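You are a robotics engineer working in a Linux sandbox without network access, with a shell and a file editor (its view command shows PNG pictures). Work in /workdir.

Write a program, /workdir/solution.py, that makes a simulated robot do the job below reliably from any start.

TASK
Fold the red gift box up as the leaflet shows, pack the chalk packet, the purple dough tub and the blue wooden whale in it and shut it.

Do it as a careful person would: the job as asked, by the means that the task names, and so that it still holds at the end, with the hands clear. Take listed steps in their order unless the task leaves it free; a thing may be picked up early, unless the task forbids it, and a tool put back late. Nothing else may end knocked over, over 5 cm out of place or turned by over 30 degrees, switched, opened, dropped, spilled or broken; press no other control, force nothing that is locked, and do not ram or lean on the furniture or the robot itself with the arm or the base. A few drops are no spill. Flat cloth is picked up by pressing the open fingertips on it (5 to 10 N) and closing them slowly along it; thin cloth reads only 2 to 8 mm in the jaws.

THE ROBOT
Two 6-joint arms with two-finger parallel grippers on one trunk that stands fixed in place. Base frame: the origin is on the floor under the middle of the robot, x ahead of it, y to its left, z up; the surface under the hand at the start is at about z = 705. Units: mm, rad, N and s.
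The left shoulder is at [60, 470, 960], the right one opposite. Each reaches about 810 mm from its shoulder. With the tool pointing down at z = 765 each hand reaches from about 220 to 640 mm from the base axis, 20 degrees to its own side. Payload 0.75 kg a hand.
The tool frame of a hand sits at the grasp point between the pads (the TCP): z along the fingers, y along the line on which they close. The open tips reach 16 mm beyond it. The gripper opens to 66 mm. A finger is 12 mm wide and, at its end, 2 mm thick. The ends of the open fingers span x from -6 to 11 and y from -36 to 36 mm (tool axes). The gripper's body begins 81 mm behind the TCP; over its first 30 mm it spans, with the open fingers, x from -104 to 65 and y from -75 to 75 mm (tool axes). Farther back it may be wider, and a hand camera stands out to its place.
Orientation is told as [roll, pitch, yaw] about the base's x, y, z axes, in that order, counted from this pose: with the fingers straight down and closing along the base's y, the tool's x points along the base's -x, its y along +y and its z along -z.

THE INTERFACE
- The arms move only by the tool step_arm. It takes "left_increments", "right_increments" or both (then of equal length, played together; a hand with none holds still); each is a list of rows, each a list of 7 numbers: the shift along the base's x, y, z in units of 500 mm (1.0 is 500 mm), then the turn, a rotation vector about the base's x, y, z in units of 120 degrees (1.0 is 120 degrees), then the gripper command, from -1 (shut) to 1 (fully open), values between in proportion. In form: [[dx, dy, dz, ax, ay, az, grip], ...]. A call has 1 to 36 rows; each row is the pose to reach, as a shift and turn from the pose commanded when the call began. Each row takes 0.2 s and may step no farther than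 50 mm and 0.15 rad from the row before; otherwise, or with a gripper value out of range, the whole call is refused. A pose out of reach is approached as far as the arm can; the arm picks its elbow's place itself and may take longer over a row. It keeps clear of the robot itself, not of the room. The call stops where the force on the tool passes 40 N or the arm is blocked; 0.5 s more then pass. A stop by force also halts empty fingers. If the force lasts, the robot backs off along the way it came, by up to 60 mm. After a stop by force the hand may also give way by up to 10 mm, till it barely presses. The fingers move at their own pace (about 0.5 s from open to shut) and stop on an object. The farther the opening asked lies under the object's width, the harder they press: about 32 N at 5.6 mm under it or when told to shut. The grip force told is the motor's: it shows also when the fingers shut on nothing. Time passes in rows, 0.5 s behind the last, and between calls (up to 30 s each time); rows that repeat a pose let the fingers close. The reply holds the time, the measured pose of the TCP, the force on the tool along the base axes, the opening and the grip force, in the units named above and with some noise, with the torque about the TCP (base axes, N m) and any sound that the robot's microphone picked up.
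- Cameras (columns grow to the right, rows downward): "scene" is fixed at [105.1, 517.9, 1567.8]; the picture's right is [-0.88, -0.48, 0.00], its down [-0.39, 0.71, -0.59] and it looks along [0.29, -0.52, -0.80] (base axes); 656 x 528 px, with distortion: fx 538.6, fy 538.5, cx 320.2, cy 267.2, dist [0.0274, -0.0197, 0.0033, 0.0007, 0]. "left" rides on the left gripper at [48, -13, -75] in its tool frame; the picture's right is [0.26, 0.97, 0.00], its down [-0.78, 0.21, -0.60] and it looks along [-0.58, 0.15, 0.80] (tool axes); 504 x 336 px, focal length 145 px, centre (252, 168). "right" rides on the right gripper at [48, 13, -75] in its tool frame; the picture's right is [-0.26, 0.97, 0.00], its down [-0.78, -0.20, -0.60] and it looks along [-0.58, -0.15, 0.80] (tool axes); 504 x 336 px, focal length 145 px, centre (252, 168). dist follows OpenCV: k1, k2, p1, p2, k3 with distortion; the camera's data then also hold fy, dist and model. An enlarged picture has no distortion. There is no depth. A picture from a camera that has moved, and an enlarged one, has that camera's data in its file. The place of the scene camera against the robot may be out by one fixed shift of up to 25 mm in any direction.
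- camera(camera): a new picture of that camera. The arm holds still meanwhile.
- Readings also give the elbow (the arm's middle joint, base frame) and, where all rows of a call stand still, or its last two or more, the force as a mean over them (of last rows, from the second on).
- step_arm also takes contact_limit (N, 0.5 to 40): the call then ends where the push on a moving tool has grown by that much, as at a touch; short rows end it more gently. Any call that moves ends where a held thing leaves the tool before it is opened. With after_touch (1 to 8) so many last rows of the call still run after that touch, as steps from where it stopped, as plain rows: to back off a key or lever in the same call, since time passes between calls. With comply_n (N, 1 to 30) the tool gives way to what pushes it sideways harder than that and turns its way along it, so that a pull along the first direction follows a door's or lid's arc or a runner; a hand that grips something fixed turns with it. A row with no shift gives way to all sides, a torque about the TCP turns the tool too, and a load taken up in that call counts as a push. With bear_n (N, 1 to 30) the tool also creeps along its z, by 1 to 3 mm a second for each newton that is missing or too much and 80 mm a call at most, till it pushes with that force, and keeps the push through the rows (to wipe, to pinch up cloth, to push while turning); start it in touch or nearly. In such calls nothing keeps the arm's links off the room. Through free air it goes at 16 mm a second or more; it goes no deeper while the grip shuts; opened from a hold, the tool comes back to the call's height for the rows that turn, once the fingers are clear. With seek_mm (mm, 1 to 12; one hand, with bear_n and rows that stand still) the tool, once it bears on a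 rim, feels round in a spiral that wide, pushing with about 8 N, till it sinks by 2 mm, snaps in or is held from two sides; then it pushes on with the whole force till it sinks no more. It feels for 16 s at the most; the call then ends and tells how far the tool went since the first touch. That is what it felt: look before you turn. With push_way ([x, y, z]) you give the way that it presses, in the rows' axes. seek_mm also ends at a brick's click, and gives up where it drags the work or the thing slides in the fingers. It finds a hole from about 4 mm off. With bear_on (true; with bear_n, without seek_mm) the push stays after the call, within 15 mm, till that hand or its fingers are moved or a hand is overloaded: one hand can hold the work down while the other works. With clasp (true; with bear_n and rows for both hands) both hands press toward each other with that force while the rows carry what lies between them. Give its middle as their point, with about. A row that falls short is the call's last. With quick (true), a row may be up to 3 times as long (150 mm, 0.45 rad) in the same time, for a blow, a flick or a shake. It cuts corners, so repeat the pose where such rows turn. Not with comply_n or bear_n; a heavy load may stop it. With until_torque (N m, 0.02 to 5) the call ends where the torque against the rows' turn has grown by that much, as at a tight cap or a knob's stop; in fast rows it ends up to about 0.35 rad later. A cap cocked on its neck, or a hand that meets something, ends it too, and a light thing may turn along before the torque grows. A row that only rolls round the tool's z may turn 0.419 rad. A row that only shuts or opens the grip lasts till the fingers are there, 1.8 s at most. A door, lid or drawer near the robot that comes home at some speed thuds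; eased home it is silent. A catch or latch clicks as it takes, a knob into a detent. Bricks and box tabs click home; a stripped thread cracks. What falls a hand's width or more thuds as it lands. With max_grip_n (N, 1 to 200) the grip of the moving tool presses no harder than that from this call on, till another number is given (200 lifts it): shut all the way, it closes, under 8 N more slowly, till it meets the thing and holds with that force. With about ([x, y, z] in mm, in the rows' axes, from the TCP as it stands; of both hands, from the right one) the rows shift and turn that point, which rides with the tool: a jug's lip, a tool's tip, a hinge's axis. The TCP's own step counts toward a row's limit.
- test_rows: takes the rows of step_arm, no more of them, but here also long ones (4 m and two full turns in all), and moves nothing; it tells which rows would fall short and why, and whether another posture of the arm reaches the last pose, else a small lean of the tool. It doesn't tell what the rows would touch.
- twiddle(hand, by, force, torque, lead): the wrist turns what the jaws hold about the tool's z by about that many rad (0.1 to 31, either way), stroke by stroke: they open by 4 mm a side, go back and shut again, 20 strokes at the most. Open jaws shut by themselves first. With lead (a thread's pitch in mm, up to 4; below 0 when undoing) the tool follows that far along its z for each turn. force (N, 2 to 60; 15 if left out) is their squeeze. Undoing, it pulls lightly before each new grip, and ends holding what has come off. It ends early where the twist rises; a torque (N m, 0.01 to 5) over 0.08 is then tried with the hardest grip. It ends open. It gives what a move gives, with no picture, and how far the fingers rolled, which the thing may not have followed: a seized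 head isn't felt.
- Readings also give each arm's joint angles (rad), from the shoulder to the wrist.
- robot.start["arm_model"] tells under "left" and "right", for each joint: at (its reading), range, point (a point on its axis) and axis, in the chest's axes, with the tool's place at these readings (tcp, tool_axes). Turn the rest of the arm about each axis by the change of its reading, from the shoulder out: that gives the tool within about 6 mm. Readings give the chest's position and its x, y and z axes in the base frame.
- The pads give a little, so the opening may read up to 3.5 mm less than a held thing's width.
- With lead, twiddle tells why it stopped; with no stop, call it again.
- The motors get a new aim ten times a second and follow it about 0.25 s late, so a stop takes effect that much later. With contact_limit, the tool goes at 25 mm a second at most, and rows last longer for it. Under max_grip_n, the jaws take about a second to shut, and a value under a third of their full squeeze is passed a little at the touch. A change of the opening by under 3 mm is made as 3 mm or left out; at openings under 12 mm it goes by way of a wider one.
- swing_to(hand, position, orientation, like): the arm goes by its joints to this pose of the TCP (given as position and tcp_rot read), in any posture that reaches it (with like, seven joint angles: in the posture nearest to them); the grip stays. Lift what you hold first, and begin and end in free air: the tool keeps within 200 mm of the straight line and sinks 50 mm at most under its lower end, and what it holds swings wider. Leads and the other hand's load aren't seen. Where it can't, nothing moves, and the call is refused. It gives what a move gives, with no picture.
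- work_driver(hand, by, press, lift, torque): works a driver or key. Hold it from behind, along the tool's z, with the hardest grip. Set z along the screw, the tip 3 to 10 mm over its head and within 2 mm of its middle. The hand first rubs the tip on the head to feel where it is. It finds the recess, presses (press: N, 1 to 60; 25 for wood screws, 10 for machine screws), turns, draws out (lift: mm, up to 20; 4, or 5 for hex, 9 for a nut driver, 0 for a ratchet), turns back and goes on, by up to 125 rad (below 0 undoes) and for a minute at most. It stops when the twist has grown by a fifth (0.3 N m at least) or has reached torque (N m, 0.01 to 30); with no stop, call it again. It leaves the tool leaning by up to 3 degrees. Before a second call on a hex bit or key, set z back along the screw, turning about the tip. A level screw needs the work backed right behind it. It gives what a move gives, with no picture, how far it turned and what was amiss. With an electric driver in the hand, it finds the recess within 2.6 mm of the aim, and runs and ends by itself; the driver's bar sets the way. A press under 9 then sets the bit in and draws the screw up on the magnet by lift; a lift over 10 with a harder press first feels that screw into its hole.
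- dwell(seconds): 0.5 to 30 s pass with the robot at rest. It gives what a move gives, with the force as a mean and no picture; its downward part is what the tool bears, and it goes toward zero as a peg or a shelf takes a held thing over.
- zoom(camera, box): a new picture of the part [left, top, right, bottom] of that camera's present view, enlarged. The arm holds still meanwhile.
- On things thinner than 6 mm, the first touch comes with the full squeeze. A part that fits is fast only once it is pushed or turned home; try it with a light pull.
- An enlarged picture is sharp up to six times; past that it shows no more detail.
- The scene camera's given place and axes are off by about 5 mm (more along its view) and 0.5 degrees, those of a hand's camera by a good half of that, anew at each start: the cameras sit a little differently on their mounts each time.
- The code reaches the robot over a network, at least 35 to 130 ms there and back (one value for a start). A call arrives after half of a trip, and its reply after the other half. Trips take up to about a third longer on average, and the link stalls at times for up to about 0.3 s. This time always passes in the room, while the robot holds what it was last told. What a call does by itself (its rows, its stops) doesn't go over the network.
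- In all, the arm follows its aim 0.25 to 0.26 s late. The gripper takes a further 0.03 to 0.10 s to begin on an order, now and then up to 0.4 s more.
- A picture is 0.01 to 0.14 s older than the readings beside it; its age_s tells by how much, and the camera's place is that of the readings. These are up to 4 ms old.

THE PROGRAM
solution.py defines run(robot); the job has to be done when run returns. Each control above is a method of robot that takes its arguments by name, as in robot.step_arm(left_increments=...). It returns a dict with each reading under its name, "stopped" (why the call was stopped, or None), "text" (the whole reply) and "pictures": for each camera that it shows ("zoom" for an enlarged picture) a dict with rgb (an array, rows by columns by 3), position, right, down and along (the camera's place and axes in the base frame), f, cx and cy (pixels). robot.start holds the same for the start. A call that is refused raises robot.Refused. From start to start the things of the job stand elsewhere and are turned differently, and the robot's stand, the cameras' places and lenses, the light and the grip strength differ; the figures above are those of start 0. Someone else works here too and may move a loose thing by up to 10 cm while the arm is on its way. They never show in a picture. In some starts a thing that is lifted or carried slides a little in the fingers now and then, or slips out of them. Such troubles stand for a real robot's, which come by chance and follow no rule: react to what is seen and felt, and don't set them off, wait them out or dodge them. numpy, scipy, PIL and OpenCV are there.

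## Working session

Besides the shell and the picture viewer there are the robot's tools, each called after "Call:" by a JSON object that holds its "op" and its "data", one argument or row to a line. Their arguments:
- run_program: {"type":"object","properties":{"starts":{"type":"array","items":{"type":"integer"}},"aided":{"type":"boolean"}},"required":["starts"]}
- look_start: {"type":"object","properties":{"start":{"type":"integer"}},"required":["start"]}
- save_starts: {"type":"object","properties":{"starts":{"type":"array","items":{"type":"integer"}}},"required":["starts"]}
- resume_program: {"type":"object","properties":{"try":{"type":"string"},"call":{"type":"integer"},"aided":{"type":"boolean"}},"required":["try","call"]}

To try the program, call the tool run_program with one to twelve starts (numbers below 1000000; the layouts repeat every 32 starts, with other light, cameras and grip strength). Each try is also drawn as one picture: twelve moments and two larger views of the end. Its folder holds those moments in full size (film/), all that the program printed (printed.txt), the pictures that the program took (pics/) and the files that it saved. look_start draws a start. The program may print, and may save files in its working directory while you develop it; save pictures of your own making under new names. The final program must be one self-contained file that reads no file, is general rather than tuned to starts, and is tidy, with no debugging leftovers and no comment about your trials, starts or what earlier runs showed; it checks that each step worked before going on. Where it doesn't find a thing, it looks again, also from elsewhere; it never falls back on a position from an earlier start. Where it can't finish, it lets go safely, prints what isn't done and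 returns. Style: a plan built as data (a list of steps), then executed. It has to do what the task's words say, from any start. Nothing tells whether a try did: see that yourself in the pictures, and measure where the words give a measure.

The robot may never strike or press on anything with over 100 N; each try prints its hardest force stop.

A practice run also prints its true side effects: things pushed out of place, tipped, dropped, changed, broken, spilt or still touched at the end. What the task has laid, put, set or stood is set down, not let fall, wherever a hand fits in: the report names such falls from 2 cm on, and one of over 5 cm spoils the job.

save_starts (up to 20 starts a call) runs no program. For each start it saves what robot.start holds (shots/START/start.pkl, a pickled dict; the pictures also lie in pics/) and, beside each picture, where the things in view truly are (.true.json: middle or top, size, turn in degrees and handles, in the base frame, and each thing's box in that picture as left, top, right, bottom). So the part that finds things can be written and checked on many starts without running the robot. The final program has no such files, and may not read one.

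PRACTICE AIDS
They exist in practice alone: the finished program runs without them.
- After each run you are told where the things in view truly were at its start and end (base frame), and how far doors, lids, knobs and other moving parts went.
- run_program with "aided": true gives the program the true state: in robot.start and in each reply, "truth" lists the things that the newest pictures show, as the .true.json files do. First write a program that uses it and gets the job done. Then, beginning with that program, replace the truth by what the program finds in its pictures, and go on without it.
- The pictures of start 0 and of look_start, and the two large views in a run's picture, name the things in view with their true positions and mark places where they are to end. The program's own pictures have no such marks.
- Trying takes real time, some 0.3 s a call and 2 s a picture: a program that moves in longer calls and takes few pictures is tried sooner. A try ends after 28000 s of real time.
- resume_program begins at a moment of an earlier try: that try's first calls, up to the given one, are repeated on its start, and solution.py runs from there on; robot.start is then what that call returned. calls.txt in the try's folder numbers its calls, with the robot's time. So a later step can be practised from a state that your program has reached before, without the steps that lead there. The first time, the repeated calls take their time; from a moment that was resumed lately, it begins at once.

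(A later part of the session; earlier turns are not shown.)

```bash
cd /workdir; cat src/a_base.py src/b_arm.py
```

```text
import math
import re
from functools import partial
from itertools import cycle, product, takewhile

import numpy as np
import cv2
from scipy.ndimage import binary_opening, distance_transform_edt, grey_erosion, map_coordinates, maximum_filter1d
from scipy.optimize import least_squares
from scipy.spatial.transform import Rotation

X, Y, Z = np.eye(3)
DOWN = np.diag([-1.0, 1.0, -1.0])   # tool axes with the fingers straight down
TIP = 16.0                          # fingertips beyond the TCP
OPEN = 66.0                         # widest jaw
TABLE = 705.0                       # height of the table top


class Failed(Exception):
    """A step could not be done."""


# ---------------------------------------------------------------- geometry

def unit(v):
    v = np.asarray(v, float)
    return v / np.linalg.norm(v)


def rot(axis, angle):
    x, y, z = axis
    k = np.array([[0, -z, y], [z, 0, -x], [-y, x, 0]])
    return np.eye(3) + math.sin(angle) * k + (1 - math.cos(angle)) * k @ k


def turn(axis, degrees):
    return rot(axis, math.radians(degrees))


def exp_rot(v):
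    angle = np.linalg.norm(v)
    return np.eye(3) if angle < 1e-12 else rot(np.asarray(v) / angle, angle)


def log_rot(r):
    return Rotation.from_matrix(r).as_rotvec()


def sind(a):
    return np.sin(np.radians(a))


def cosd(a):
    return np.cos(np.radians(a))


def heading(v):
    return math.degrees(math.atan2(v[1], v[0]))


def toward(degrees):
    return np.array([cosd(degrees), sind(degrees), 0.0])


def wrap(degrees):
    return (degrees + 180) % 360 - 180


def tool(yaw, lean_to=0.0, lean=0.0):
    """Tool axes: turned by yaw, with the wrist leaning toward the heading lean_to."""
    return turn((-sind(lean_to), cosd(lean_to), 0), lean) @ turn(Z, yaw) @ DOWN


def leaned(pose, pivot, change):
    """The pose turned about a point."""
    return (pivot + change @ (pose[0] - pivot), change @ pose[1], *pose[2:])


def shifted(pose, by):
    return (pose[0] + by, *pose[1:])


def raised(pose, by):
    return shifted(pose, by * Z)


def jaws(pose, gap):
    return (*pose[:2], gap)


def fingertips(pose):
    return pose[0] + TIP * pose[1][:, 2]


def between_rows(rows, count):
    """The rows with evenly spaced ones between them."""
    return np.vstack([np.linspace(a, b, count, endpoint=False) for a, b in zip(rows, rows[1:])] + [rows[-1:]])


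def project(cam, points):
    d = np.asarray(points, float) - cam['position']
    depth = np.maximum(d @ cam['along'], 1.0)
    x, y = d @ cam['right'] / depth, d @ cam['down'] / depth
    if 'dist' in cam:
        k1, k2, p1, p2, k3 = cam['dist']
        r2 = np.minimum(x * x + y * y, 2)
        g = 1 + k1 * r2 + k2 * r2 ** 2 + k3 * r2 ** 3
        x, y = (x * g + 2 * p1 * x * y + p2 * (r2 + 2 * x * x),
                y * g + p1 * (r2 + 2 * y * y) + 2 * p2 * x * y)
    return np.stack([cam['cx'] + cam['f'] * x, cam['cy'] + cam.get('fy', cam['f']) * y], -1)


# ---------------------------------------------------------------- the arms

class Arm:
    """Kinematics and friction of one arm. Its angles are: swivel, shoulder, elbow, roll, pitch, roll."""

    # Lag of each joint behind its aim (rad): constant, per load, per side, per side and load.
    FRICTION = np.array([[0, 0, 4, 0], [0, 0, 8, 5], [0, 0, 6, 5], [0, 0, 3, 0], [0, 0, 4, 0], [0, 0, 5, 0]]) / 1000
    FRICTION_SPREAD = np.array([2, 12, 3, 4]) / 1000
    STIFFNESS = np.array([350, 350, 400, 140, 140, 100])     # N m per rad

    def __init__(self, start, name):
        model = start['arm_model'][name]
        shoulder, elbow, wrist = (np.array(model['point'][j]) for j in (1, 3, 5))
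        self.shoulder = shoulder + np.round(start['chest position'], -1)
        self.upper, self.fore = np.linalg.norm(elbow - shoulder), np.linalg.norm(wrist - elbow)
        self.hand = np.linalg.norm(model['tcp'] - wrist)
        self.crank = model['at'][3] - math.acos(unit(elbow - shoulder) @ unit(wrist - elbow))
        self.sense = np.sign(model['axis'][0][2])
        self.limits = np.delete(model['range'], 2, 0) + np.array([0, 1, -1, 0, 0, 0])[:, None] * self.crank
        self.offsets = np.zeros(6)      # true joint angles less the read ones
        self.mount = np.zeros(6)        # shift and turn of the hand camera on its mount
        self.side = np.zeros(6)         # the way each joint last slid, -1 to 1
        self.friction = self.FRICTION.copy()
        self.lags = []
        self.extra = np.zeros((2, 6))   # lag beyond that, as seen hereabouts, for either way of sliding

    def chain(self, q):
        """TCP, tool axes, and a point and the axis of every joint."""
        r, p, points, axes = np.eye(3), self.shoulder, [], []
        for axis, angle, length in zip((Z, Y, Y, Z, Y, Z), q, (0, self.upper, self.fore, 0, self.hand, 0)):
            points.append(p)
            axes.append(r @ axis)
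            r = r @ rot(axis, angle)
            p = p + length * r[:, 2]
        return p, r, np.array(points), np.array(axes)

    def forward(self, q):
        return self.chain(q)[:2]

    def inverse(self, p, r, near=None):
        d = p - self.hand * r[:, 2] - self.shoulder
        bend = math.acos(np.clip((d @ d - self.upper ** 2 - self.fore ** 2) / (2 * self.upper * self.fore), -1, 1))
        tilt = math.atan2(math.hypot(d[0], d[1]), d[2]) - math.atan2(self.fore * math.sin(bend),
                                                                     self.upper + self.fore * math.cos(bend))
        swivel = math.atan2(d[1], d[0])
        m = (rot(Z, swivel) @ rot(Y, tilt + bend)).T @ r
        q = np.array([swivel, tilt, bend, math.atan2(m[1, 2], m[0, 2]), math.acos(np.clip(m[2, 2], -1, 1)),
                      math.atan2(m[2, 1], -m[2, 0])])
        if near is not None:
            q += 2 * np.pi * np.round((near - q) / (2 * np.pi))
        return q

    def margins(self, p, r):
        """How far (rad) paths, which run along the last axis, keep from the joint limits and from singular postures."""
        d = p - self.hand * r[..., 2] - self.shoulder
        out = np.hypot(d[..., 0], d[..., 1])
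        stretch = (np.sum(d * d, -1) - self.upper ** 2 - self.fore ** 2) / (2 * self.upper * self.fore)
        bend = np.arccos(np.clip(stretch, -1, 1))
        tilt = np.arctan2(out, d[..., 2]) - np.arctan2(self.fore * np.sin(bend), self.upper + self.fore * np.cos(bend))
        swivel = np.arctan2(d[..., 1], d[..., 0])
        angles = np.stack([swivel, tilt + bend], -1)
        m = Rotation.from_euler('ZY', angles.reshape(-1, 2)).inv().as_matrix().reshape(r.shape) @ r
        q = np.stack([swivel, tilt, bend, np.unwrap(np.arctan2(m[..., 1, 2], m[..., 0, 2])),
                      np.arccos(np.clip(m[..., 2, 2], -1, 1)), np.unwrap(np.arctan2(m[..., 2, 1], -m[..., 2, 0]))], -1)
        q -= self.offsets
        return np.min([(q - self.limits[:, 0]).min(-1), (self.limits[:, 1] - q).min(-1), 2 * (q[..., 4] - 0.1),
                       q[..., 2] - 0.2 - np.maximum(stretch - 1, 0), (out - 130) / 300], 0).min(-1)

    def margin(self, poses):
        return float(self.margins(np.array([pose[0] for pose in poses]), np.array([pose[1] for pose in poses])))

    def pulled_in(self, pose):
        """The pose, moved level toward the shoulder if the arm would have to stretch for it."""
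        d = pose[0] - self.hand * pose[1][:, 2] - self.shoulder
        excess = math.hypot(d[0], d[1]) - math.sqrt(max(0, (self.upper + self.fore - 12) ** 2 - d[2] ** 2))
        return shifted(pose, -max(0, excess) * toward(heading(d)))

    def robot_angles(self, q):
        s = self.sense
        return [float(v) for v in (s * q[0], q[1] - self.crank, 0, q[2] + self.crank, s * q[3], q[4], s * q[5])]

    def friction_terms(self, q, side):
        p, r, points, axes = self.chain(q)
        masses = [((points[1] + points[2]) / 2, 1), ((points[2] + points[4]) / 2, 3),
                  (p - 120 * r[:, 2] - 10 * r[:, 0], 5)]
        load = 0.0012 * sum(np.sum(axes * np.cross(c - points, -Z), 1) * (np.arange(6) <= last) for c, last in masses)
        return np.stack([np.ones(6), load, side, side * np.abs(load)], 1)

    def lag(self, q, side):
        return (np.sum(self.friction_terms(q, side) * self.friction, 1)
                + self.extra[0] * (1 - side) / 2 + self.extra[1] * (1 + side) / 2)

    def give(self, q, force):
        """How far the joints give when the fingertips exert this force."""
        p, r, points, axes = self.chain(q)
        return np.cross(axes, p + TIP * r[:, 2] - points) @ force / 1000 / self.STIFFNESS

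    def learn(self, q, side, lag, slid):
        """Refit the friction to the lags seen after free moves, the latest counting most."""
        self.lags = self.lags[-59:] + [(self.friction_terms(q, side), lag, slid)]
        terms, lags, used = (np.array(v) for v in zip(*self.lags))
        weights = used * 0.93 ** np.arange(len(lags))[::-1, None] / 0.003 ** 2
        for j in range(6):
            f, w = terms[:, j], weights[:, j]
            self.friction[j] = self.FRICTION[j] + np.linalg.solve(
                f.T @ (f * w[:, None]) + np.diag(self.FRICTION_SPREAD ** -2),
                f.T @ (w * (lags[:, j] - f @ self.FRICTION[j])))

    def camera(self, picture, offsets=None, mount=None, angles=None):
        """The picture with its camera where it truly was, or where it is at other joint angles."""
        offsets = self.offsets if offsets is None else offsets
        mount = self.mount if mount is None else mount
        p, r = self.forward(picture['angles'])
        true_p, true_r = self.forward((picture['angles'] if angles is None else angles) + offsets)
        m = true_r @ exp_rot(mount[3:]) @ r.T
        return dict(picture, position=true_p + true_r @ (r.T @ (picture['position'] - p) + mount[:3]),
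                    **{k: m @ picture[k] for k in ('right', 'down', 'along')})


class Hand:
    """Moves one hand through poses (TCP, tool axes, jaw gap) given as they truly are."""

    def __init__(self, session, name):
        self.session, self.name = session, name
        self.arm = Arm(session.last, name)
        self.aim = self.read()          # the pose that the robot has been told
        self.exact = False              # whether that is known rather than reckoned
        self.most_push = 27.0           # the hardest that it is asked to press (N)
        self.goal = (*self.read(), self.gap)
        self.lens = dict(session.last['pictures'][name], angles=self.angles())

    def reading(self, key):
        return self.session.last[f'{self.name}_{key}']

    @property
    def gap(self):
        return self.reading('finger_gap')

    @property
    def squeeze(self):
        return self.reading('gripper_force')

    def read(self):
        return np.array(self.reading('position')), Rotation.from_euler('xyz', self.reading('tcp_rot')).as_matrix() @ DOWN

    def angles(self):
        near = np.delete(self.reading('joint angles'), 2) * [self.arm.sense, 1, 1, self.arm.sense, 1, self.arm.sense]
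        return self.arm.inverse(*self.read(), near)

    def pose(self):
        return self.arm.forward(self.angles() + self.arm.offsets)

    def picture(self, of=None):
        """A picture from this hand, enlarged round some points if they are given."""
        self.session.call('dwell', seconds=0.5)
        if of is None:
            shot = self.session.call('camera', camera=self.name)['pictures'][self.name]
        else:
            size = np.array(self.lens['rgb'].shape[1::-1])
            pixels = np.clip(project(self.arm.camera(self.lens, angles=self.angles()), of), 0, size)
            half = size * np.clip((np.ptp(pixels, axis=0) / size).max(), 1 / 6, 0.98) / 2
            middle = np.clip((pixels.min(0) + pixels.max(0)) / 2, half, size - half)
            frame = np.r_[middle - half, middle + half].round().astype(int).tolist()
            shot = self.session.call('zoom', camera=self.name, box=frame)['pictures']['zoom']
        return dict(shot, angles=self.angles(), gap=self.gap, red=redness(shot['rgb']),
                    hidden=behind_fingers(shot, self.read(), self.gap))

    def view(self, of=None):
        return self.arm.camera(self.picture(of))

    def swing(self, pose):
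        """Go by the joints through free air. This also makes the aim known exactly."""
        q = self.arm.inverse(*pose[:2]) - self.arm.offsets
        before = self.angles()
        self.aim, self.exact, self.arm.extra = self.arm.forward(q), True, np.zeros((2, 6))
        stopped = self.session.call('swing_to', hand=self.name, position=self.aim[0].tolist(), like=self.arm.robot_angles(q),
                                    orientation=Rotation.from_matrix(self.aim[1] @ DOWN).as_euler('xyz').tolist())['stopped']
        if stopped:
            self.halt(before, self.goal[2], stopped)
            raise Failed('the arm met something on its way')
        self.arm.side = np.clip(self.arm.side + (self.angles() - before) / 0.001, -1, 1)
        self.goal = (*self.pose(), self.goal[2])

    def path(self, waypoints, step=30.0, swivel=0.09):
        """Poses along straight lines through the waypoints; None keeps that part of the pose."""
        (p, r, g), poses = self.goal, []
        for waypoint in waypoints:
            p2, r2, g2 = (old if new is None else new for old, new in zip((p, r, g), (*waypoint, None, None)))
            v = log_rot(r2 @ r.T)
            n = max(1, math.ceil(np.linalg.norm(p2 - p) / step), math.ceil(np.linalg.norm(v) / swivel))
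            poses += [(p + (p2 - p) * t, exp_rot(v * t) @ r, g + (g2 - g) * t) for t in np.arange(1, n + 1) / n]
            p, r, g = np.asarray(p2, float), r2, g2
        return poses

    def rows(self, poses, pushes, trimming=False):
        """For each pose, joint aims that lead it by the joints' lag and give, in steps that the robot takes."""
        arm, rows = self.arm, []
        q, side, told = self.angles() + arm.offsets, arm.side, arm.inverse(*self.aim, self.angles())
        if not trimming and np.linalg.norm(self.pose()[0] - self.goal[0]) < 2.5:
            q = arm.inverse(*self.goal[:2], q)      # so small a miss isn't worth reversing a joint
        for index, (pose, push) in enumerate(zip(poses, pushes)):
            new = arm.inverse(*pose[:2], q)
            side = np.clip(side + (new - q) / 0.001, -1, 1)
            aim = new - arm.offsets + arm.lag(new, side) + arm.give(new, -push * Z)
            (p, r), (p2, r2) = arm.forward(told), arm.forward(aim)
            n = math.ceil(max(1, np.linalg.norm(p2 - p) / 45, np.linalg.norm(log_rot(r2 @ r.T)) / 0.135,
                              np.abs(aim - told).max() / 0.2))
            rows += [dict(index=index, goal=pose, angles=told + (aim - told) * k / n, side=side) for k in range(1, n + 1)]
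            q, told = new, aim
        return rows

    def increment(self, row):
        (p0, r0), (p, r) = self.aim, self.arm.forward(row['angles'])
        return [*((p - p0) / 500).tolist(), *(log_rot(r @ r0.T) / math.radians(120)).tolist(),
                float(np.clip(2 * row['goal'][2] / OPEN - 1, -1, 1))]

    def arrive(self, row):
        self.aim, self.goal, self.arm.side = self.arm.forward(row['angles']), row['goal'], row['side']

    def halt(self, before, gap, why):
        """Take note of where a stop has left the hand."""
        self.arm.side = np.clip(self.arm.side + (self.angles() - before) / 0.001, -1, 1)
        self.goal, self.exact = (*self.pose(), gap), False
        self.aim = self.arm.forward(self.angles() + self.arm.lag(self.angles(), self.arm.side) * ('measured one' not in why))

    def play(self, poses, push=0.0, free=False, carrying=False, **options):
        """Run through the poses, pressing down with push (N). Returns why the robot stopped early, or None."""
        pushes = np.broadcast_to(push, len(poses))
        rows = self.rows(poses, pushes, free)
        while rows:
            increments = list(takewhile(lambda v: np.linalg.norm(v[3:6]) < 1, map(self.increment, rows[:36])))
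            last, before = rows[len(increments) - 1], self.angles()
            stopped = self.session.call('step_arm', **{f'{self.name}_increments': increments}, **options)['stopped']
            if stopped:
                at = re.search(r'row (\d+)', stopped)
                last = rows[min(int(at[1]), len(increments)) - 1] if at else last
                self.halt(before, last['goal'][2], stopped)
                if carrying or 'left the tool' not in stopped:
                    return stopped
                rest = last['index'] + 1        # card that slides out of the jaws is no reason to stop
                return self.play(poses[rest:], pushes[rest:], **options)
            self.arrive(last)
            rows = rows[len(increments):]
            self.exact &= 'bear_n' not in options
            if free:
                q, side = self.angles(), last['side']
                if self.exact:
                    self.arm.learn(q, side, last['angles'] - q, (q - before) * side > 0.006)
                self.arm.extra += (last['angles'] - q - self.arm.lag(q, side)) * [side < -0.9, side > 0.9]
        return None

    def move(self, *waypoints, step=30.0, swivel=0.09, **options):
        return self.play(self.path(waypoints, step, swivel), **options)

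    def fly(self, *waypoints, within=None):
        """Move through free air, easing in; with a tolerance, trim what error is left."""
        poses = [self.goal] + self.path(waypoints)
        (p, r, _), (p2, r2, g) = poses[-2:]
        v = log_rot(r2 @ r.T)
        stopped = self.play(poses[1:-1] + [(p + (p2 - p) * t, exp_rot(v * t) @ r, g) for t in (0.6, 0.85, 1)], free=True)
        for _ in range(4):
            if stopped or within is None or np.linalg.norm(self.pose()[0] - p2) < within:
                break
            stopped = self.play([self.goal] * 2, free=True)
        return stopped

    def grip(self, force):
        """Shut the jaws with this force, and wait till they rest."""
        self.move((None, None, 0), (None,), (None,), max_grip_n=force)
        before = np.inf
        while before - self.gap > 0.7:
            before = self.gap
            self.session.call('dwell', seconds=0.5)

    def touch(self, depth, force=5):
        """Sink slowly by up to depth. True if the hand met something."""
        return self.move((self.goal[0] - depth * Z,), step=0.7, contact_limit=force) is not None


def play_together(tracks, **options):
    """Run both hands through their poses, which lie close together, in step. Returns why they stopped early, or None."""
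    session = next(iter(tracks)).session
    rows = {hand: hand.rows(poses, np.zeros(len(poses))) for hand, poses in tracks.items()}
    count = max(map(len, rows.values()))
    for first in range(0, count, 36):
        part = {hand: (own + own[-1:] * count)[first:min(count, first + 36)] for hand, own in rows.items()}
        before = {hand: hand.angles() for hand in tracks}
        stopped = session.call('step_arm', **{f'{hand.name}_increments': [hand.increment(row) for row in own]
                                              for hand, own in part.items()}, **options)['stopped']
        for hand, own in part.items():
            hand.halt(before[hand], own[-1]['goal'][2], stopped) if stopped else hand.arrive(own[-1])
        if stopped:
            return stopped
    return None


class Session:
    """The robot with its latest readings."""

    def __init__(self, robot):
        self.robot, self.last, self.clicks = robot, robot.start, 0

    def call(self, name, **arguments):
        try:
            reply = getattr(self.robot, name)(**arguments)
        except self.robot.Refused as why:
            raise Failed(f'the robot refused a move ({why})') from why
        if 'left_position' in reply:
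            self.last = reply
        self.clicks += sum(line.count('click') for line in reply['text'].splitlines() if line.startswith('heard'))
        return reply
```

```bash
cd /workdir; cat src/l_job.py src/m_plan.py src/y_run.py
```

```text
# ---------------------------------------------------------------- the job

class Job:
    """The two hands, and what is known of the box, the presents and the room."""

    def __init__(self, robot):
        self.session = Session(robot)
        self.left, self.right = Hand(self.session, 'left'), Hand(self.session, 'right')
        self.box = self.room = None
        self.doubts = {}        # how far each bend may be off (degrees)
        self.places = {}        # where each present was last seen, and its yaw
        self.surveyed = False   # whether the box has been seen whole since it was last touched

    # ---- getting about

    @property
    def safe_height(self):
        return max(TABLE + 50, self.box.top if self.box else 0) + 45

    def over(self, hand, pose):
        return hand.arm.pulled_in(raised(pose, max(0, self.safe_height - fingertips(pose)[2])))

    def approach(self, hand, pose):
        """Bring an empty hand to a pose from above."""
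        if fingertips(hand.pose())[2] < self.safe_height - 10:
            hand.move(self.over(hand, hand.goal))
        if hand.gap < OPEN - 2:
            hand.move((None, None, OPEN), (None,), (None,), max_grip_n=200)
        hand.swing(self.over(hand, pose))
        if fingertips(pose)[2] < self.safe_height and hand.fly(hand.arm.pulled_in(pose)):
            raise Failed('the hand met something on its way down')

    def park(self, hand):
        spot = np.array([330, 1.1 * hand.arm.shoulder[1], TABLE + 320])
        if np.linalg.norm(hand.pose()[0] - spot) > 40:
            self.approach(hand, (spot, DOWN))

    def make_way_for(self, hand):
        self.park(self.right if hand is self.left else self.left)

    def look_at(self, hand, point, yaws, distance, slants=()):
        self.approach(hand, lookout(hand, self.room, point, yaws, distance, slants))

    # ---- keeping track of the box

    def expect(self, bends, doubt):
        self.box = self.box.bent(bends)
        self.doubts |= dict.fromkeys(bends, doubt)

    def lock(self, bends):
        """Take note of creases that can no longer move."""
        self.box = self.box.bent(bends)
        self.doubts = {name: doubt for name, doubt in self.doubts.items() if name not in bends}

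    def refit(self, box, cam, spread, least_share):
        """Fit the box to a picture, and keep the result if enough of its edges bear it out."""
        box, covariance, share = fit_box(box, cam, spread, self.doubts)
        if share > least_share:
            self.box = box
            left = np.maximum(2.5, 1.5 * np.sqrt(np.diag(covariance)[6:]))
            self.doubts = {name: min(doubt, new, 8) for (name, doubt), new in zip(self.doubts.items(), left)}
        return share > least_share

    def rescan(self, box, cam, fresh, least_share):
        """Search a picture for bends that have just changed, given with their doubts, and then fit the whole box."""
        for name, doubt in fresh.items():
            box = fit_box(box, cam, [4, 4, 1, 0.2, 0.2, 1.5], {other: 3 for other in self.doubts if other != name})[0]
            box = box.bent({name: scan_bend([(box, cam)], name, box.bends[name], doubt)})
        return self.refit(box, cam, [4, 4, 2, 0.3, 0.3, 1.5], least_share)

    def survey(self):
        """Find the box and its bends from high above it, looking wider and from elsewhere if need be."""
        fresh, yaws = {name: doubt for name, doubt in self.doubts.items() if doubt > 10}, np.array([0, 180])
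        outer = [name for name in fresh if name != 'wall top']      # from beyond that one, the inner wall is seen edge-on
        for reach, swivel, turned, distance in ((40, 10, 0, 420), (160, 40, 0, 460), (260, 180, 70, 460), (260, 180, -70, 460)):
            cam = self.overview(reach, turned + yaws, distance, outer if reach < 100 else [])
            box = locate_box(self.box, cam, reach, self.box.yaw + np.arange(-swivel, swivel + 1, 5))[0]
            if self.rescan(box, cam, fresh, 0.8 - reach / 1500):
                break
        else:
            raise Failed('the box is not to be seen')
        # One view leaves two bends open for a low panel at the box's side, and tends to make it look flat.
        low = {name: self.box.bends[name] for name in fresh if PANELS[name][2][0] and self.box.bends[name] < 60}
        unsure = {name: doubt for name, doubt in fresh.items() if self.doubts[name] > 5 or reach > 100 or name in low}
        if unsure:
            first, cam = (self.box, cam), self.overview(40, yaws + 50, 330, [*unsure], 1)
            self.rescan(self.box, cam, unsure, 0.7)
            for name, bend in low.items():
                both = bend, self.box.bends[name]
                self.box = self.box.bent({name: max(both) if np.ptp(both) < 16 else scan_bend([first, (self.box, cam)], name, 30, 14)})
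        self.box, self.surveyed = self.box.placed(*self.box.origin[:2], self.box.yaw), True

    def overview(self, reach, yaws, distance, panels=(), across=0):
        """A picture of the box, from over its middle or from beyond the outer edges of some panels."""
        corners = np.vstack(self.box.corners())
        middle = (corners.min(0) + corners.max(0)) / 2
        if panels:
            outer = np.mean([SAMPLES[name][0].mean(0) + 60 * PANELS[name][2] for name in panels], 0)
            x, y, z = self.box.local(middle)
            point = self.box.at(x + across * (outer[0] - x), min(outer[1], self.box.local(corners)[:, 1].max() + 30), z)
        self.look_at(self.left, point if panels else middle, self.box.yaw + yaws, distance)
        return self.left.view(corners + reach * np.sign(corners - middle) * (1, 1, 0))

    def tell_apart(self, cam, states, doubt):
        """Take the box to be in that one of some states which fits a picture best. Gives it, and the share of edges found."""
        fits = []
        for bends in states:
            box = locate_box(self.box.bent(bends), cam, 60, self.box.yaw + np.arange(-15, 16, 5))[0]
            fits.append((*fit_box(box, cam, [4, 4, 2, 0.3, 0.3, 1.5], {}), bends))
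        box, _, share, bends = max(fits, key=lambda fit: fit[2])
        self.box = box.placed(*box.origin[:2], box.yaw)
        self.expect(bends, doubt)
        return bends, share

    def look_before(self, hand, pose):
        """Look at the box from just above where the hand is going, so that the arm's errors cancel."""
        self.surveyed = False
        self.approach(hand, raised(pose, 110))
        cam = hand.view()
        if not self.refit(self.box, cam, [3, 3, 2, 0.3, 0.3, 0.7], 0.65):
            self.doubts = dict.fromkeys(self.doubts, 10)
            if not self.refit(self.box, cam, [5, 5, 2, 0.3, 0.3, 1.5], 0.5):
                raise Failed('the box is not where it was')

    # ---- keeping track of the presents

    def on_ground(self, place):
        """The point of the box's floor, the tray's floor or the table under a place."""
        return np.r_[place[:2], TABLE + (CARD if self.box.holds(place) else TRAY_FLOOR * self.room.in_tray(place))]

    def find(self, present):
        """Look for a present where it was last, then farther round, then in the box and in the tray."""
        last = self.places[present.name][0]
        for point, reach, yaws in ((last, 110, (0, 180)), (last, 220, (90, -90)), (self.box.origin, 220, (45, -135)),
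                                   (self.room.tray[0], 260, (45, -135))):
            hand, point = self.left if point[1] > 0 else self.right, self.on_ground(point)
            self.make_way_for(hand)
            self.look_at(hand, point, yaws, 200 + reach)
            cam = hand.view(point + block(*[(-reach - 40, reach + 40)] * 2, 0, 0))
            seen = present.find(cam, point, reach, self.room.is_open)
            if seen:
                self.places[present.name] = self.on_ground(seen[0]), seen[1]
                return
        raise Failed(f'the {present.name} is not to be seen')

    # ---- moving the box

    def take_wall(self, hand, pose, force):
        if hand.fly(jaws(shifted(pose, -55 * pose[1][:, 2]), 38), jaws(pose, 38), within=1.5):
            raise Failed('the hand met something on its way down')
        hand.grip(force)
        if not 1 < hand.gap < 14:
            raise Failed('the hand has missed the wall')

    def leave_wall(self, hand):
        hand.move((None, None, 34), (None,), (None,))
        hand.move(shifted(hand.goal, -60 * hand.goal[1][:, 2]))

    def handles(self, box):
        """Poses by which the box can be moved: holding a side that stands, or else pressing on its floor."""
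        sides = [name for name in ('left side', 'right side') if box.bends[name] > 60]
        if not sides:
            return [Section(box.at(0, y), box.axes[:, axis], Z, flip).pose(0, CARD, 0, OPEN, 0)
                    for y, axis in ((40, 0), (40, 1)) for flip in (1, -1)]
        return [box.section(name, flip).pose(*(26 * toward(box.bends[name])[:2]), box.bends[name] - 90, 0, 0)
                for name in sides for flip in (1, -1)]

    def move_box(self, route):
        """Slide the box along the route, as far as one hold can take it. True if that is about all the way."""
        hand = self.left
        tracks = list(zip(*[self.handles(self.box.placed(*place)) for place in route]))

        def range_of(index):
            eases = [float(ease_of(hand, self.room, *stacked(tracks[index][:n + 1]))) for n in range(len(route))]
            clear = self.box.distance(on_hand(BODY, *tracks[index][0][:2])).min() > 5
            return clear, sum(ease > 0.2 for ease in eases), eases[-1] if eases[-1] > 0.2 else eases[0]

        index = max(range(len(tracks)), key=range_of)
        count = max(2, range_of(index)[1])
        self.look_before(hand, tracks[index][0])
        first = self.handles(self.box)[index]
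        track = [shifted(pose, first[0] - tracks[index][0][0]) for pose in tracks[index][:count]]
        if first[2] == OPEN:
            plant(hand, first, 8)
            bear(hand, hand.path([first, *track, track[-1]], step=8), 12)
            hand.move(raised(jaws(hand.pose(), OPEN), 40))
        else:
            self.take_wall(hand, first, 20)
            hand.move(*[raised(pose, 1) for pose in track], (None,), step=12, swivel=0.06)
            self.leave_wall(hand)
        moved = self.box.placed(*route[count - 1])
        self.places |= {name: (moved.at(*self.box.local(place)), yaw + moved.yaw - self.box.yaw)
                        for name, (place, yaw) in self.places.items() if self.box.holds(place)}
        self.box = moved
        return count >= len(route) - 1

    def make_room(self, step, later):
        """Move the box till the hands can do this step, and give the variant that they do most easily."""
        settled = self.room.clearance(np.vstack(self.box.corners())).min() > 0      # strokes may drag it against things
        for moves in range(6):
            places = Places(self.box, self.room, False)
            eases = step.eases(self, places, [places.here])[:, 0]
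            if max(eases) > 0.55 - 0.1 * moves and settled:
                break
            handles = self.handles(self.box)
            may_turn = handles[0][2] < OPEN or moves > 0        # a flat blank is turned only if sliding it isn't enough
            route = find_route(self.box, self.room, [{self.left: [pose]} for pose in handles], may_turn,
                               [partial(other.eases, self) for other in (step, *later[:7])])
            settled = len(route) == 1 or self.move_box(route)
            if len(route) > 1:
                self.survey()
            elif may_turn:
                break
        if max(eases) < -0.3:
            raise Failed('there is no place where the hands can do it')
        return step.variants[int(np.argmax(eases))]

    # ---- getting to know the place

    def calibrate(self, hand, first, point, box, trust):
        pictures = [first]
        for pose in calibration_poses(hand.arm, point):
            if is_clear(self.room, pose):
                hand.fly(pose)
                pictures.append(hand.picture())
        box, agreeing = calibrate(hand.arm, pictures, box, trust)
        hand.goal = (*hand.pose(), OPEN)
        return box, agreeing, pictures

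    def find_blank(self):
        """Find the flat blank, and learn the left arm's errors from it. Gives the pictures taken."""
        for x, y, yaw in ((400, 280, 0), (400, 280, 180), (380, 100, 90), (380, 480, -90)):
            point = np.array([x, y, TABLE])
            self.look_at(self.left, point, (yaw,), 460)
            first = self.left.picture()
            box, cover = locate_box(Box(point, np.eye(3)), self.left.arm.camera(first), 280, np.arange(0, 360, 6))
            if cover > 0.4:
                point = np.clip(box.origin, (350, 250, 0), (450, 400, TABLE))
                box, agreeing, pictures = self.calibrate(self.left, first, point, box, 40)
                if agreeing >= 4:
                    self.box = box
                    return pictures
        raise Failed('the flat box is not to be seen')

    def find_presents(self):
        """Find the tray and what lies in it. Gives the tray and the pictures taken."""
        hand, pictures, point = self.right, [], np.array([420, -150, TABLE + TRAY_FLOOR])
        for yaw, reach in ((90, 260), (90, 200), (-90, 260), (0, 260), (180, 260)):
            self.look_at(hand, point, (yaw,), 440)
            pictures.append(hand.picture(point + block((-reach, reach), (-reach, reach), 0, 0)))
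            cam = hand.arm.camera(pictures[-1])
            tub = TUB.find(cam, point, reach)
            if tub and np.linalg.norm(tub[0] - point) < 40:
                found = {present: present.find(cam, tub[0], 125) for present in (CHALK, TUB, WHALE)}
                if all(found.values()):
                    self.places = {present.name: place for present, place in found.items()}
                    return find_tray(cam, tub[0]), pictures
            point = tub[0] if tub else point
        raise Failed('the presents are not to be seen')

    def look_round(self):
        self.park(self.right)
        pictures = self.find_blank()
        for y, yaw in ((420, 0), (130, 0), (480, -90)):
            self.look_at(self.left, np.array([520, y, TABLE]), (yaw,), 440)
            pictures.append(self.left.picture())
        cams = [self.left.arm.camera(picture) for picture in pictures]
        self.survey()
        self.park(self.left)
        end = min((self.box.at(0, y) for y in (-110, 230)), key=lambda point: point[1])
        self.look_at(self.right, end, (90, -90), 420)
        pictures = self.calibrate(self.right, self.right.picture(), end, self.box, 5)[2]
        tray, more = self.find_presents()
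        self.room = Room(cams + [self.right.arm.camera(picture) for picture in pictures + more], self.box, tray)
        self.park(self.right)

    # ---- working through the plan

    def let_go(self):
        """Open both hands and lift them clear."""
        for hand in (self.left, self.right):
            if fingertips(hand.pose())[2] < self.safe_height - 10:
                if hand.gap > 25 and hand.squeeze > 4:
                    hand.touch(fingertips(hand.pose())[2] - TABLE)
                hand.move(jaws(hand.pose(), min(OPEN, hand.gap + 20)), (None,), (None,), max_grip_n=200)
                hand.move(self.over(hand, hand.goal))
        self.park(self.right)

    def carry_out(self, step, later):
        """Try a step till it is seen to be done."""
        tries, mishaps, trouble = 0, 0, Failed('it has not worked in several tries')
        while True:
            spent = tries >= step.tries or mishaps > 4
            try:
                if not self.surveyed:
                    self.survey()
                if step.done(self) or spent and step.will_do(self):
                    return
                if spent:
                    raise trouble
                variant = self.make_room(step, later)
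                self.surveyed = False
                step.perform(self, variant)
                tries += 1
            except Failed as why:
                if spent:
                    raise
                mishaps, trouble, self.surveyed = mishaps + 1, why, False
                self.let_go()


# ---------------------------------------------------------------- the plan

def make_plan(box):
    """The steps in the leaflet's order. The flap is creased less than the wings, since its spring holds the lid shut."""
    sides = ('right', 'left') if box.axes[0, 0] > 0 else ('left', 'right')
    side, wing = Flap(51.5), Flap(43)
    return [
        *[Crease(f'{name} side', 86, side, most=160, inmost=-31) for name in sides],
        *[SweepEar(f'{name} {end} ear', 58) for end in ('front', 'back') for name in sides],
        Crease('inner wall', 43, Flap(50.5), most=95, inmost=-3, slack=14, hold=0.5),
        RaiseTop('wall top', 70),
        Crease('front wall', 39, Flap(58), most=82, inmost=-23, slack=6),
        *[Crease(f'{name} side', 84, side, most=97, inmost=-30, slack=20, hold=0.5) for name in sides],
        RollIn(),
        *[Crease(f'{name} lid wing', 90, wing, most=160, inmost=-30, slack=4) for name in sides],
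        Crease('lid flap', 60, wing, most=118, inmost=-30, slack=6, hold=0.5),
        *[TuckEar(f'{name} back ear', 86, slack=4) for name in sides],
        RaiseLid('back wall', 30),
        Pack(CHALK, (-34, 0), 90),
        Pack(TUB, (34, 39), 90),
        Pack(WHALE, (33, -19), 0),
        Shut(),
    ]


def run(robot):
    job, to_do = Job(robot), None
    try:
        job.look_round()
        to_do = make_plan(job.box)
        while to_do:
            job.carry_out(to_do[0], to_do[1:])
            to_do.pop(0)
        print('The box is folded, packed and shut.')
    except Failed as why:
        print(f'Stopped, since {why}. Not done:', ', '.join(step.name for step in to_do) if to_do else 'the whole job')
    try:
        job.let_go()
        job.park(job.left)
    except Failed as why:
        print(f'The hands could not be taken clear, since {why}.')
```

```bash
cd /workdir; cat src/i_skills.py
```

```text
# ---------------------------------------------------------------- the steps of folding

class Step:
    """A step of the plan. It has several variants; for each, tracks gives the poses of the hands that it needs."""

    variants, tries, moving = (1, -1), 4, ()

    def tracks(self, job, variant):
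        return {job.left: self.poses(job.box, variant)}

    def eases(self, job, places, which):
        """How easy each variant would be with the box at these places."""
        return np.array([places.ease(self.tracks(job, variant), which, self.moving) for variant in self.variants])

    def will_do(self, job):
        """Whether the work can go on although the last try has not quite got there."""
        return False


class Bend(Step):
    """A step that is done once a panel is seen to stay at its goal."""

    def __init__(self, panel, goal, slack=10):
        self.panel, self.goal, self.slack = panel, goal, slack
        self.name = f'fold the {panel}'

    def bend(self, box):
        return box.bends[self.panel]

    def done(self, job):
        return self.bend(job.box) >= self.goal

    def will_do(self, job):
        return self.bend(job.box) >= self.goal - self.slack


def plant(hand, pose, grip, aside=np.zeros(3)):
    """Set the fingertips down on the card."""
    if hand.fly(raised(shifted(pose, aside), 68), raised(pose, 8), within=1.2):
        raise Failed('the hand met something on its way down')
    hand.play([raised(pose, h) for h in (5, 3, 1.5, 0.5, 0, 0, 0, 0)], [0, 0, 0, 0, 0, 5, 11, 14], max_grip_n=grip)


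def bear(hand, poses, force, **options):
    """Run through the poses while pressing the card to the table."""
    force = min(force, hand.most_push)
    stopped = hand.play(poses, force - 3, bear_n=force, push_way=[0, 0, -1], **options)
    if stopped and force > PIN:
        hand.most_push = force - 2      # with this arm's friction, so hard a push trips the force stop
    return stopped


def lift_off(job, ways):
    """Take the left hand off the card, by one way out after another, till the box is seen to stay on the table."""
    hand = job.left
    for way in ways:
        hand.move(*way, swivel=0.12)
        hand.move(raised(hand.goal, 70))
        cam, hanging = hand.view(), Box(job.box.origin + 50 * Z, job.box.axes, job.box.bends)
        share = fit_box(job.box, cam, [6, 6, 2, 0.3, 0.3, 2], job.doubts)[2]
        if share > 0.75 or share > 0.35 and misfit(job.box, cam) < misfit(hanging, cam):
            return


def let_spring_back(job, section, overhang=False):
    """Ease the jaws open round a flap and lift them off it. From under an overhang they back out inward."""
    hand = job.left
    e, h, roll = section.inner_tip(hand)
    gaps = np.linspace(hand.gap, OPEN, 2 + int((OPEN - hand.gap) / 9))
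    rolls = np.linspace(roll, max(roll - 15, 15), len(gaps))
    hand.play([jaws(section.pose(e, h + 3, *at), told) for *at, told in
               zip([roll, roll, *rolls, rolls[-1]], [gaps[0], gaps[0], *gaps, OPEN], [hand.goal[2]] * 3 + [*gaps])])
    # The card may cling to a fingertip that is near the crease. Rolling the hand back pries it off.
    ways = [[(e, h + 5, min(roll + 20, rolls[-1])), (e - 1, h + 7 - roll * 1.1, roll)] for roll in (3, -15, -25)]
    if overhang or e < -14:
        ways.insert(0, [(e, h + 23, rolls[-1]), (e - 24, h + 30, rolls[-1])] if overhang else [(e, h + 3, rolls[-1])])
    lift_off(job, [[section.pose(*at, OPEN) for at in way] for way in ways])


class Crease(Bend):
    """One finger pins the card beside a crease while the other lifts the flap, a little farther with each stroke."""

    tries = 9

    def __init__(self, panel, goal, flap, most, inmost, slack=10, hold=30):
        super().__init__(panel, goal, slack)
        self.flap, self.most, self.inmost, self.hold = flap, most, inmost, hold
        self.grips, self.extra_strokes = cycle((9, 10.5, 8)), 0

    def done(self, job):
        return super().done(job) or self.extra_strokes >= 2 and self.will_do(job)

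    def course(self, box):
        return self.flap.course(max(0.0, self.bend(box)) + (self.panel == 'front wall'), self.most, self.inmost)

    def poses(self, box, flip):
        section, (anchor, course) = box.section(self.panel, flip), self.course(box)
        gap = self.flap.jaw_gap(*course[0], anchor)
        closing = np.linspace(OPEN, gap, 3 + int(max(0, OPEN - gap) / 8))
        poses = [jaws(section.pose(anchor, CARD, SQUARE, max(gap, told)), told) for told in closing]
        for bend, roll in course[:1] * 2 + course + course[-1:] * 2:
            gap = max(CARD, self.flap.jaw_gap(bend, roll, anchor))
            poses.append(jaws(section.pose(anchor, CARD, roll, gap), max(0, gap - 8)))
        return poses

    def tracks(self, job, flip):
        """The coming stroke, and the last one."""
        return {job.left: self.poses(job.box, flip)[::4] + self.poses(job.box.bent({self.panel: self.goal - 15}), flip)[-1:]}

    def lift_by_edge(self, hand, section, anchor, course):
        """A low flap hangs on the pad by friction alone. Too light a grip drops it, and too hard a one drags the pinning finger."""
        rolls, gaps = [roll for _, roll in course], [self.flap.jaw_gap(*at, anchor) for at in course]
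        pose = section.pose(anchor, CARD, rolls[0], OPEN)
        plant(hand, pose, next(self.grips), 14 * section.out)
        bear(hand, [pose] * 3, PIN)
        e, _, roll = section.inner_tip(hand)
        trim = rolls[0] - roll
        closing = np.arange(OPEN, gaps[0] + min(0, anchor - e) - 13, -3.3)
        bear(hand, [jaws(section.pose(anchor, CARD, rolls[0] + trim, max(gaps[0] + anchor - e, told)), told)
                    for told in (OPEN, *closing, closing[-1])], PIN)
        if hand.squeeze > 2:
            rows = [(2, rolls[0], gaps[0]), (4, rolls[0], gaps[0]), *zip(np.linspace(5, 8, len(course)), rolls, gaps)]
            bear(hand, [jaws(section.pose(anchor - pull, CARD, roll, gap), gap - 10)
                        for pull, roll, gap in np.add(rows + rows[-1:], (0, trim, hand.gap - gaps[0]))], PIN)

    def perform(self, job, flip):
        hand = job.left
        job.look_before(hand, self.poses(job.box, flip)[0])
        section, (anchor, course) = job.box.section(self.panel, flip), self.course(job.box)
        first, peak = course[0][0], course[-1][0]
        self.extra_strokes += self.will_do(job)
        if peak - course[-1][1] < SLIDES and first < 30:
            self.lift_by_edge(hand, section, anchor, course)
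        else:
            poses, grip = self.poses(job.box, flip), 11 if peak > 120 else 8
            plant(hand, poses[0], grip, 14 * section.out)
            bear(hand, poses, 1.9 * grip)
        if peak >= self.most:
            job.session.call('dwell', seconds=self.hold)
        job.expect({self.panel: max(first, set_after(peak))}, 15)
        for name in (name for name, panel in PANELS.items() if panel[0] == self.panel):
            if name.endswith('ear') and peak > 135:     # on a side that far over, the floor splays the ears
                job.expect({name: -12}, 15)
            else:
                job.expect({name: job.box.bends[name]}, 8)
        let_spring_back(job, section, self.panel == 'front wall' and peak > 65)


class RaiseTop(Bend):
    """The outer finger slides under the inner wall, pinches the narrow wall top by its far crease, and rolls it up.

    The first strokes only start the crease. The last ones go on past square, and hold it there."""

    tries, FIRST, LAST, ANCHOR = 8, 3, 1, -18
    # How far that fingertip has come in since the pinch, and its height over the pinning one.
    ARC = np.array([(0, -2.2), (0.7, -1.9), (1.2, -0.7), (2, 0.6), (3, 1.9), (4.3, 3.1), (5.8, 4), (7.3, 4.5), (9, 4.6)])

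    def __init__(self, panel, goal):
        super().__init__(panel, goal)
        self.strokes = 0

    def bend(self, box):
        """A picture hardly tells this bend from the next one, so the two are taken together."""
        return box.bends['wall top'] + box.bends['inner wall']

    def done(self, job):
        return self.strokes >= self.FIRST + self.LAST and super().done(job)

    def rolling(self, section, gap):
        tips = between_rows(self.ARC, 2) * (-1, 1) + (gap, 0)
        rows = [(self.ANCHOR - 4, min(24, heading(tip)), np.linalg.norm(tip)) for tip in tips]
        if self.strokes >= self.FIRST:
            rows += [*np.linspace(rows[-1], (-8, FULL_ROLL, 4), 12)[1:]]
        return [jaws(section.pose(e, CARD, roll, gap), 0) for e, roll, gap in rows]

    def poses(self, box, flip):
        section = box.section('wall top', flip)
        under = zip([SQUARE, SQUARE, 0, 4, 8, 10, 10, 8, 5, 2, -2, -5], [OPEN, OPEN, *np.linspace(62, 29, 10)])
        rolling = self.rolling(section, 25)
        return [section.pose(self.ANCHOR, CARD, *at) for at in under] + [rolling[0], rolling[-1]]

    def perform(self, job, flip):
        hand = job.left
        job.look_before(hand, self.poses(job.box, flip)[0])
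        section, (*under, pinch, _) = job.box.section('wall top', flip), self.poses(job.box, flip)
        edge = 7 * cosd(job.box.bends['wall top']) + 50.5 * cosd(self.bend(job.box))
        plant(hand, under[0], 12, np.clip(edge - 25, -8, 18) * section.out)
        if not bear(hand, under + [jaws(pinch, told) for told in (25, 21, 17, 13, 0, 0, 0)], PIN) and hand.gap > 13:
            poses = self.rolling(section, hand.gap)
            bear(hand, poses[:1] * 2 + poses[:4], 26, max_grip_n=14)
            if not bear(hand, poses[4:] + poses[-1:] * 2, 26, max_grip_n=25):
                self.strokes += 1
                if self.strokes > self.FIRST:
                    job.session.call('dwell', seconds=30)
        job.expect({'wall top': min(job.box.bends['wall top'] + 18, 55)}, 15)
        let_spring_back(job, section)
        job.lock({'inner wall': job.box.bends['inner wall']})


class SweepEar(Bend):
    """Turn an ear inward, round a finger that stands in the corner."""

    grip, push, hold, back_to, rest = 12, 19, 0.5, 7, 72

    def poses(self, box, flip):
        return ear_poses(box, self.panel, flip)

    def stroke(self, hand, poses):
        return hand.path([poses[0], poses[0], *poses, (None, None, poses[-1][2] - 4), (None,)], swivel=0.08)

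    def perform(self, job, flip):
        hand, side = job.left, PANELS[self.panel][0]
        job.look_before(hand, self.poses(job.box, flip)[0])
        poses = self.poses(job.box, flip)
        plant(hand, poses[0], self.grip)
        bear(hand, self.stroke(hand, poses), self.push)
        job.session.call('dwell', seconds=self.hold)
        job.expect({self.panel: self.rest}, 20)
        job.expect({side: job.box.bends[side]}, 7)
        poses = [shifted(pose, hand.pose()[0] - poses[-1][0] + 4 * Z) for pose in poses]
        lift_off(job, [poses[-1:] * 2 + poses[:self.back_to - 1:-1], poses[self.back_to::-1]])


class TuckEar(SweepEar):
    """Draw a back ear on past square, so that the back wall will rise behind it."""

    grip, push, hold, back_to, rest = 30, 16, 30, 2, 92

    def poses(self, box, flip):
        return tuck_poses(box, self.panel, flip)

    def stroke(self, hand, poses):
        return poses[:1] * 2 + poses + poses[-1:] * 2


def front_bends(wall, top, inner, rest):
    """The bends of the front wall and the two panels on it, and of the sides and ears that it takes in."""
    return ({name: rest for name in PANELS if name.endswith(('side', 'front ear'))}
            | {'front wall': wall, 'wall top': top, 'inner wall': inner})


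class RollIn(Step):
    """While one hand pins the lid, the other pushes the front wall up to the ears and folds its inner wall down over them.

    Then it draws the two tabs into the floor, and presses them home from above."""

    name, tries = 'roll the front wall over the ears and click it home', 8
    # The flip, how far back the lid is pinned, and the lean of the hand that does so.
    variants = [(flip, *pin) for flip in (1, -1) for pin in ((170, 10), (210, 30), (255, 50))]
    # How much of the push the outer finger gives, its tip's height, the roll and the gap.
    RAISE = [(1, 36, 0, OPEN), (1, 40, -18, OPEN), (1, 42, -35, OPEN)]
    FOLD = [(1, 42, -35, 42), (0.8, 41, -22, 38), (0.5, 40, -8, 35), (0.25, 36, 3, 32), (0.1, 30, 8, 28), (0, 24, 8, 24)]
    # The inner fingertip's height, the roll and the gap. The finger rises, which helps the tabs over the floor.
    SQUEEZE = [(22, 6, 22), (26, 3, 16), (28, 1, 12)]
    STATES = [front_bends(*bends) for bends in ((89.5, 85, 95, 89.5), (86, 80, 62, 89), (55, 52, 68, 83), (51, 48, 42, 82))]

    def __init__(self):
        self.doubled, self.presses = False, 0

    def sprung(self, box):
        return box.bends['front wall'] <= 75

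    def poses(self, box, flip, beyond=9.0):
        """Down behind the wall and up against it, and then through the fold, with a push aimed so far beyond it.

        If the wall is doubled already, the jaws just go down round it."""
        section, wall = box.section('front wall', flip), box.bends['front wall']
        outside, top = 51 * cosd(wall) + 9, 51 * sind(wall)
        push, fold = ([(1 - share * beyond, *rest) for share, *rest in rows] for rows in (self.RAISE, self.FOLD))
        parts = (([(outside - 3, 90, 8, OPEN), (outside, top - 8, 8, OPEN), *push], fold) if self.sprung(box)
                 else ([(16, 85, 0, OPEN), (16, 45, 0, OPEN), (16, 20, 0, OPEN)], fold[-1:]))
        return [[section.pose(*row, 1) for row in rows] for rows in parts]

    def tracks(self, job, variant):
        flip, far, lean = variant
        push, fold = self.poses(job.box, flip)
        tracks = {job.left: push[1:] + fold}
        if self.sprung(job.box):
            back = heading(job.box.axes[:, 1])
            axes = tool(back + 180, back, lean)
            tracks[job.right] = [(job.box.at(0, far, CARD) - TIP * axes[:, 2], axes, OPEN)]
        return tracks

    def done(self, job):
        return job.session.clicks >= 2 and self.presses > 0

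    def will_do(self, job):
        return self.doubled and job.box.bends['front wall'] > 82

    def draw_home(self, hand, section):
        """Squeeze the two walls together and slide slowly down them, which draws the tabs into the floor."""
        for h, roll, gap in self.SQUEEZE:
            hand.move(jaws(section.pose(2 - gap, h, roll, gap), gap - 12), (None,), step=2, max_grip_n=22)
        for h, push in ((24, 10), (17, 18), (10, 18), (3, 18)):
            poses = hand.path([jaws(section.pose(-8.5, h, 0, 10), 0)], step=0.25)
            if hand.session.clicks >= 2 or hand.play(poses, push):
                break

    def roll(self, job, variant):
        hand, flip, sprung = job.left, variant[0], self.sprung(job.box)
        if sprung:
            job.session.clicks, (pin,) = 0, self.tracks(job, variant)[job.right]
            job.approach(job.right, raised(pin, 70))
            plant(job.right, pin, 8)
            bear(job.right, [pin] * 3, 14)
        job.look_before(hand, job.box.section('front wall', flip).pose(-30, 20, 0, OPEN))
        section, (push, _) = job.box.section('front wall', flip), self.poses(job.box, flip)
        hand.fly(raised(push[0], 10), push[0], within=1.5)
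        stopped = hand.move(*push[1:], (None,), step=3, swivel=0.06, max_grip_n=16)
        short = np.clip(section.outer_tip(hand)[0] - 1, 0, 12) if sprung else 0
        stopped = stopped or hand.move(*self.poses(job.box, flip, 9 + short)[1], (None,), step=3, swivel=0.05)
        if sprung:
            job.right.move(raised(job.right.goal, 60), step=10)
        if not stopped and hand.gap < 42 and section.outer_tip(hand)[1] < 47:
            self.draw_home(hand, section)
        self.doubled, self.presses = hand.gap < 10.5, 0
        hand.move(jaws(raised(hand.goal, 3), OPEN), (None,), (None,), (None,), max_grip_n=200)
        hand.move(raised(hand.goal, 80), step=10)
        job.park(job.right)

    def pressing(self, job):
        """Both fingertips on the top of the doubled wall."""
        poses = [Section(job.box.section('front wall').point(-6, 57), job.box.axes[:, 0], Z, flip).pose(0, 0, 0, OPEN, 0)
                 for flip in (1, -1)]
        pose = max(poses, key=lambda pose: ease_of(job.left, job.room, *stacked([pose])))
        return shifted(pose, -2.5 * pose[1][:, 0])

    def press(self, job):
        hand = job.left
        job.look_before(hand, raised(self.pressing(job), -40))
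        pose = self.pressing(job)
        plant(hand, pose, 8)
        bear(hand, [pose] * 10, 30)
        hand.move(raised(pose, 60), step=10)
        self.presses += 1

    def perform(self, job, variant):
        self.press(job) if self.doubled and self.presses < 2 else self.roll(job, variant)
        if job.session.clicks >= 2:
            self.doubled = True
            job.lock(self.STATES[0])
        else:
            self.doubled &= job.tell_apart(job.overview(60, np.array([0, 180]), 400), self.STATES, 7)[0] is self.STATES[0]
            job.lock({'inner wall': job.box.bends['inner wall']})


def lid_point(wall, lid, far):
    """(e, h) from the back crease of a point on the outside of the lid, this far from its own crease."""
    return (np.array([0, CARD / 2]) + 51 * toward(wall)[:2] + far * toward(wall + lid)[:2]
            + CARD / 2 * toward(wall + lid - 90)[:2])


class RaiseLid(Bend):
    """One hand tips the box by its front wall, so that the other can get under the lid and stand it up."""

    variants = [(holder, flip, lean, slide) for holder, leans, slides in (('left', (0,), (0, 60, 120)), ('right', (-35, 0, 35), (0,)))
                for flip in (1, -1) for lean in leans for slide in slides]
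    # The box's tilt, the share of its slide toward the lifting hand, and that hand's e and h.
    COURSE = np.array([(20, 0, 215, 68), (20, 0, 160, 68), (8, 0, 158, 70), (-4, 0, *lid_point(23, 12, 118)),
                       (-6, 0.15, *lid_point(35, 19, 118)), (-6, 0.45, *lid_point(50, 28, 118)),
                       (-6, 0.75, *lid_point(63, 37, 118)), (-6, 1, *lid_point(76, 45, 118))])

    def hold(self, box, variant, tilt, share):
        _, flip, lean, slide = variant
        front = box.section('front wall', flip)
        pose = leaned(front.pose(-3.4, 14, 0, 0, 0), front.point(-3.4, 14), turn(front.out, lean))
        return shifted(leaned(pose, front.point(1.5, 0), turn(box.axes[:, 0], tilt)), -front.out * share * slide)

    def tracks(self, job, variant):
        holder, lifter = (job.left, job.right)[::1 if variant[0] == 'left' else -1]
        back = job.box.section('back wall')
        axes = tool(heading(back.out) + 180, heading(back.out), 62)
        rows = between_rows(self.COURSE, 6)
        return {holder: [self.hold(job.box, variant, 0, 0)] + [self.hold(job.box, variant, *row[:2]) for row in rows],
                lifter: [(back.point(e + share * variant[3], h) - TIP * axes[:, 2], axes, 40)
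                         for _, share, e, h in [(0, 0, 228, 68), *rows]]}

    def perform(self, job, variant):
        holder, lifter = self.tracks(job, variant)
        job.park(lifter)
        job.look_before(holder, self.hold(job.box, variant, 0, 0))
        holding, lifting = self.tracks(job, variant).values()
        job.take_wall(holder, holding[0], 25)
        back = job.box.axes[:, 1]
        job.approach(lifter, raised(shifted(lifting[0], 10 * back), 50))
        lifter.fly(lifting[0], within=3)
        holder.play([self.hold(job.box, variant, tilt, 0) for tilt in (*np.linspace(0, 20, 8), 20)])
        if not play_together({holder: holding[1:] + holding[-1:], lifter: lifting[1:] + lifting[-1:]}):
            job.session.call('dwell', seconds=30)
            lifter.play(lifting[:18:-2])
        lifter.move(shifted(lifter.goal, 80 * back))
        holder.move(self.hold(job.box, variant, 0, 1))
        job.leave_wall(holder)
        job.box = job.box.placed(*job.box.at(0, variant[3])[:2], job.box.yaw)
        job.expect({'back wall': 45}, 15)
        job.expect({'lid': 13}, 5)
        job.park(job.right)
```

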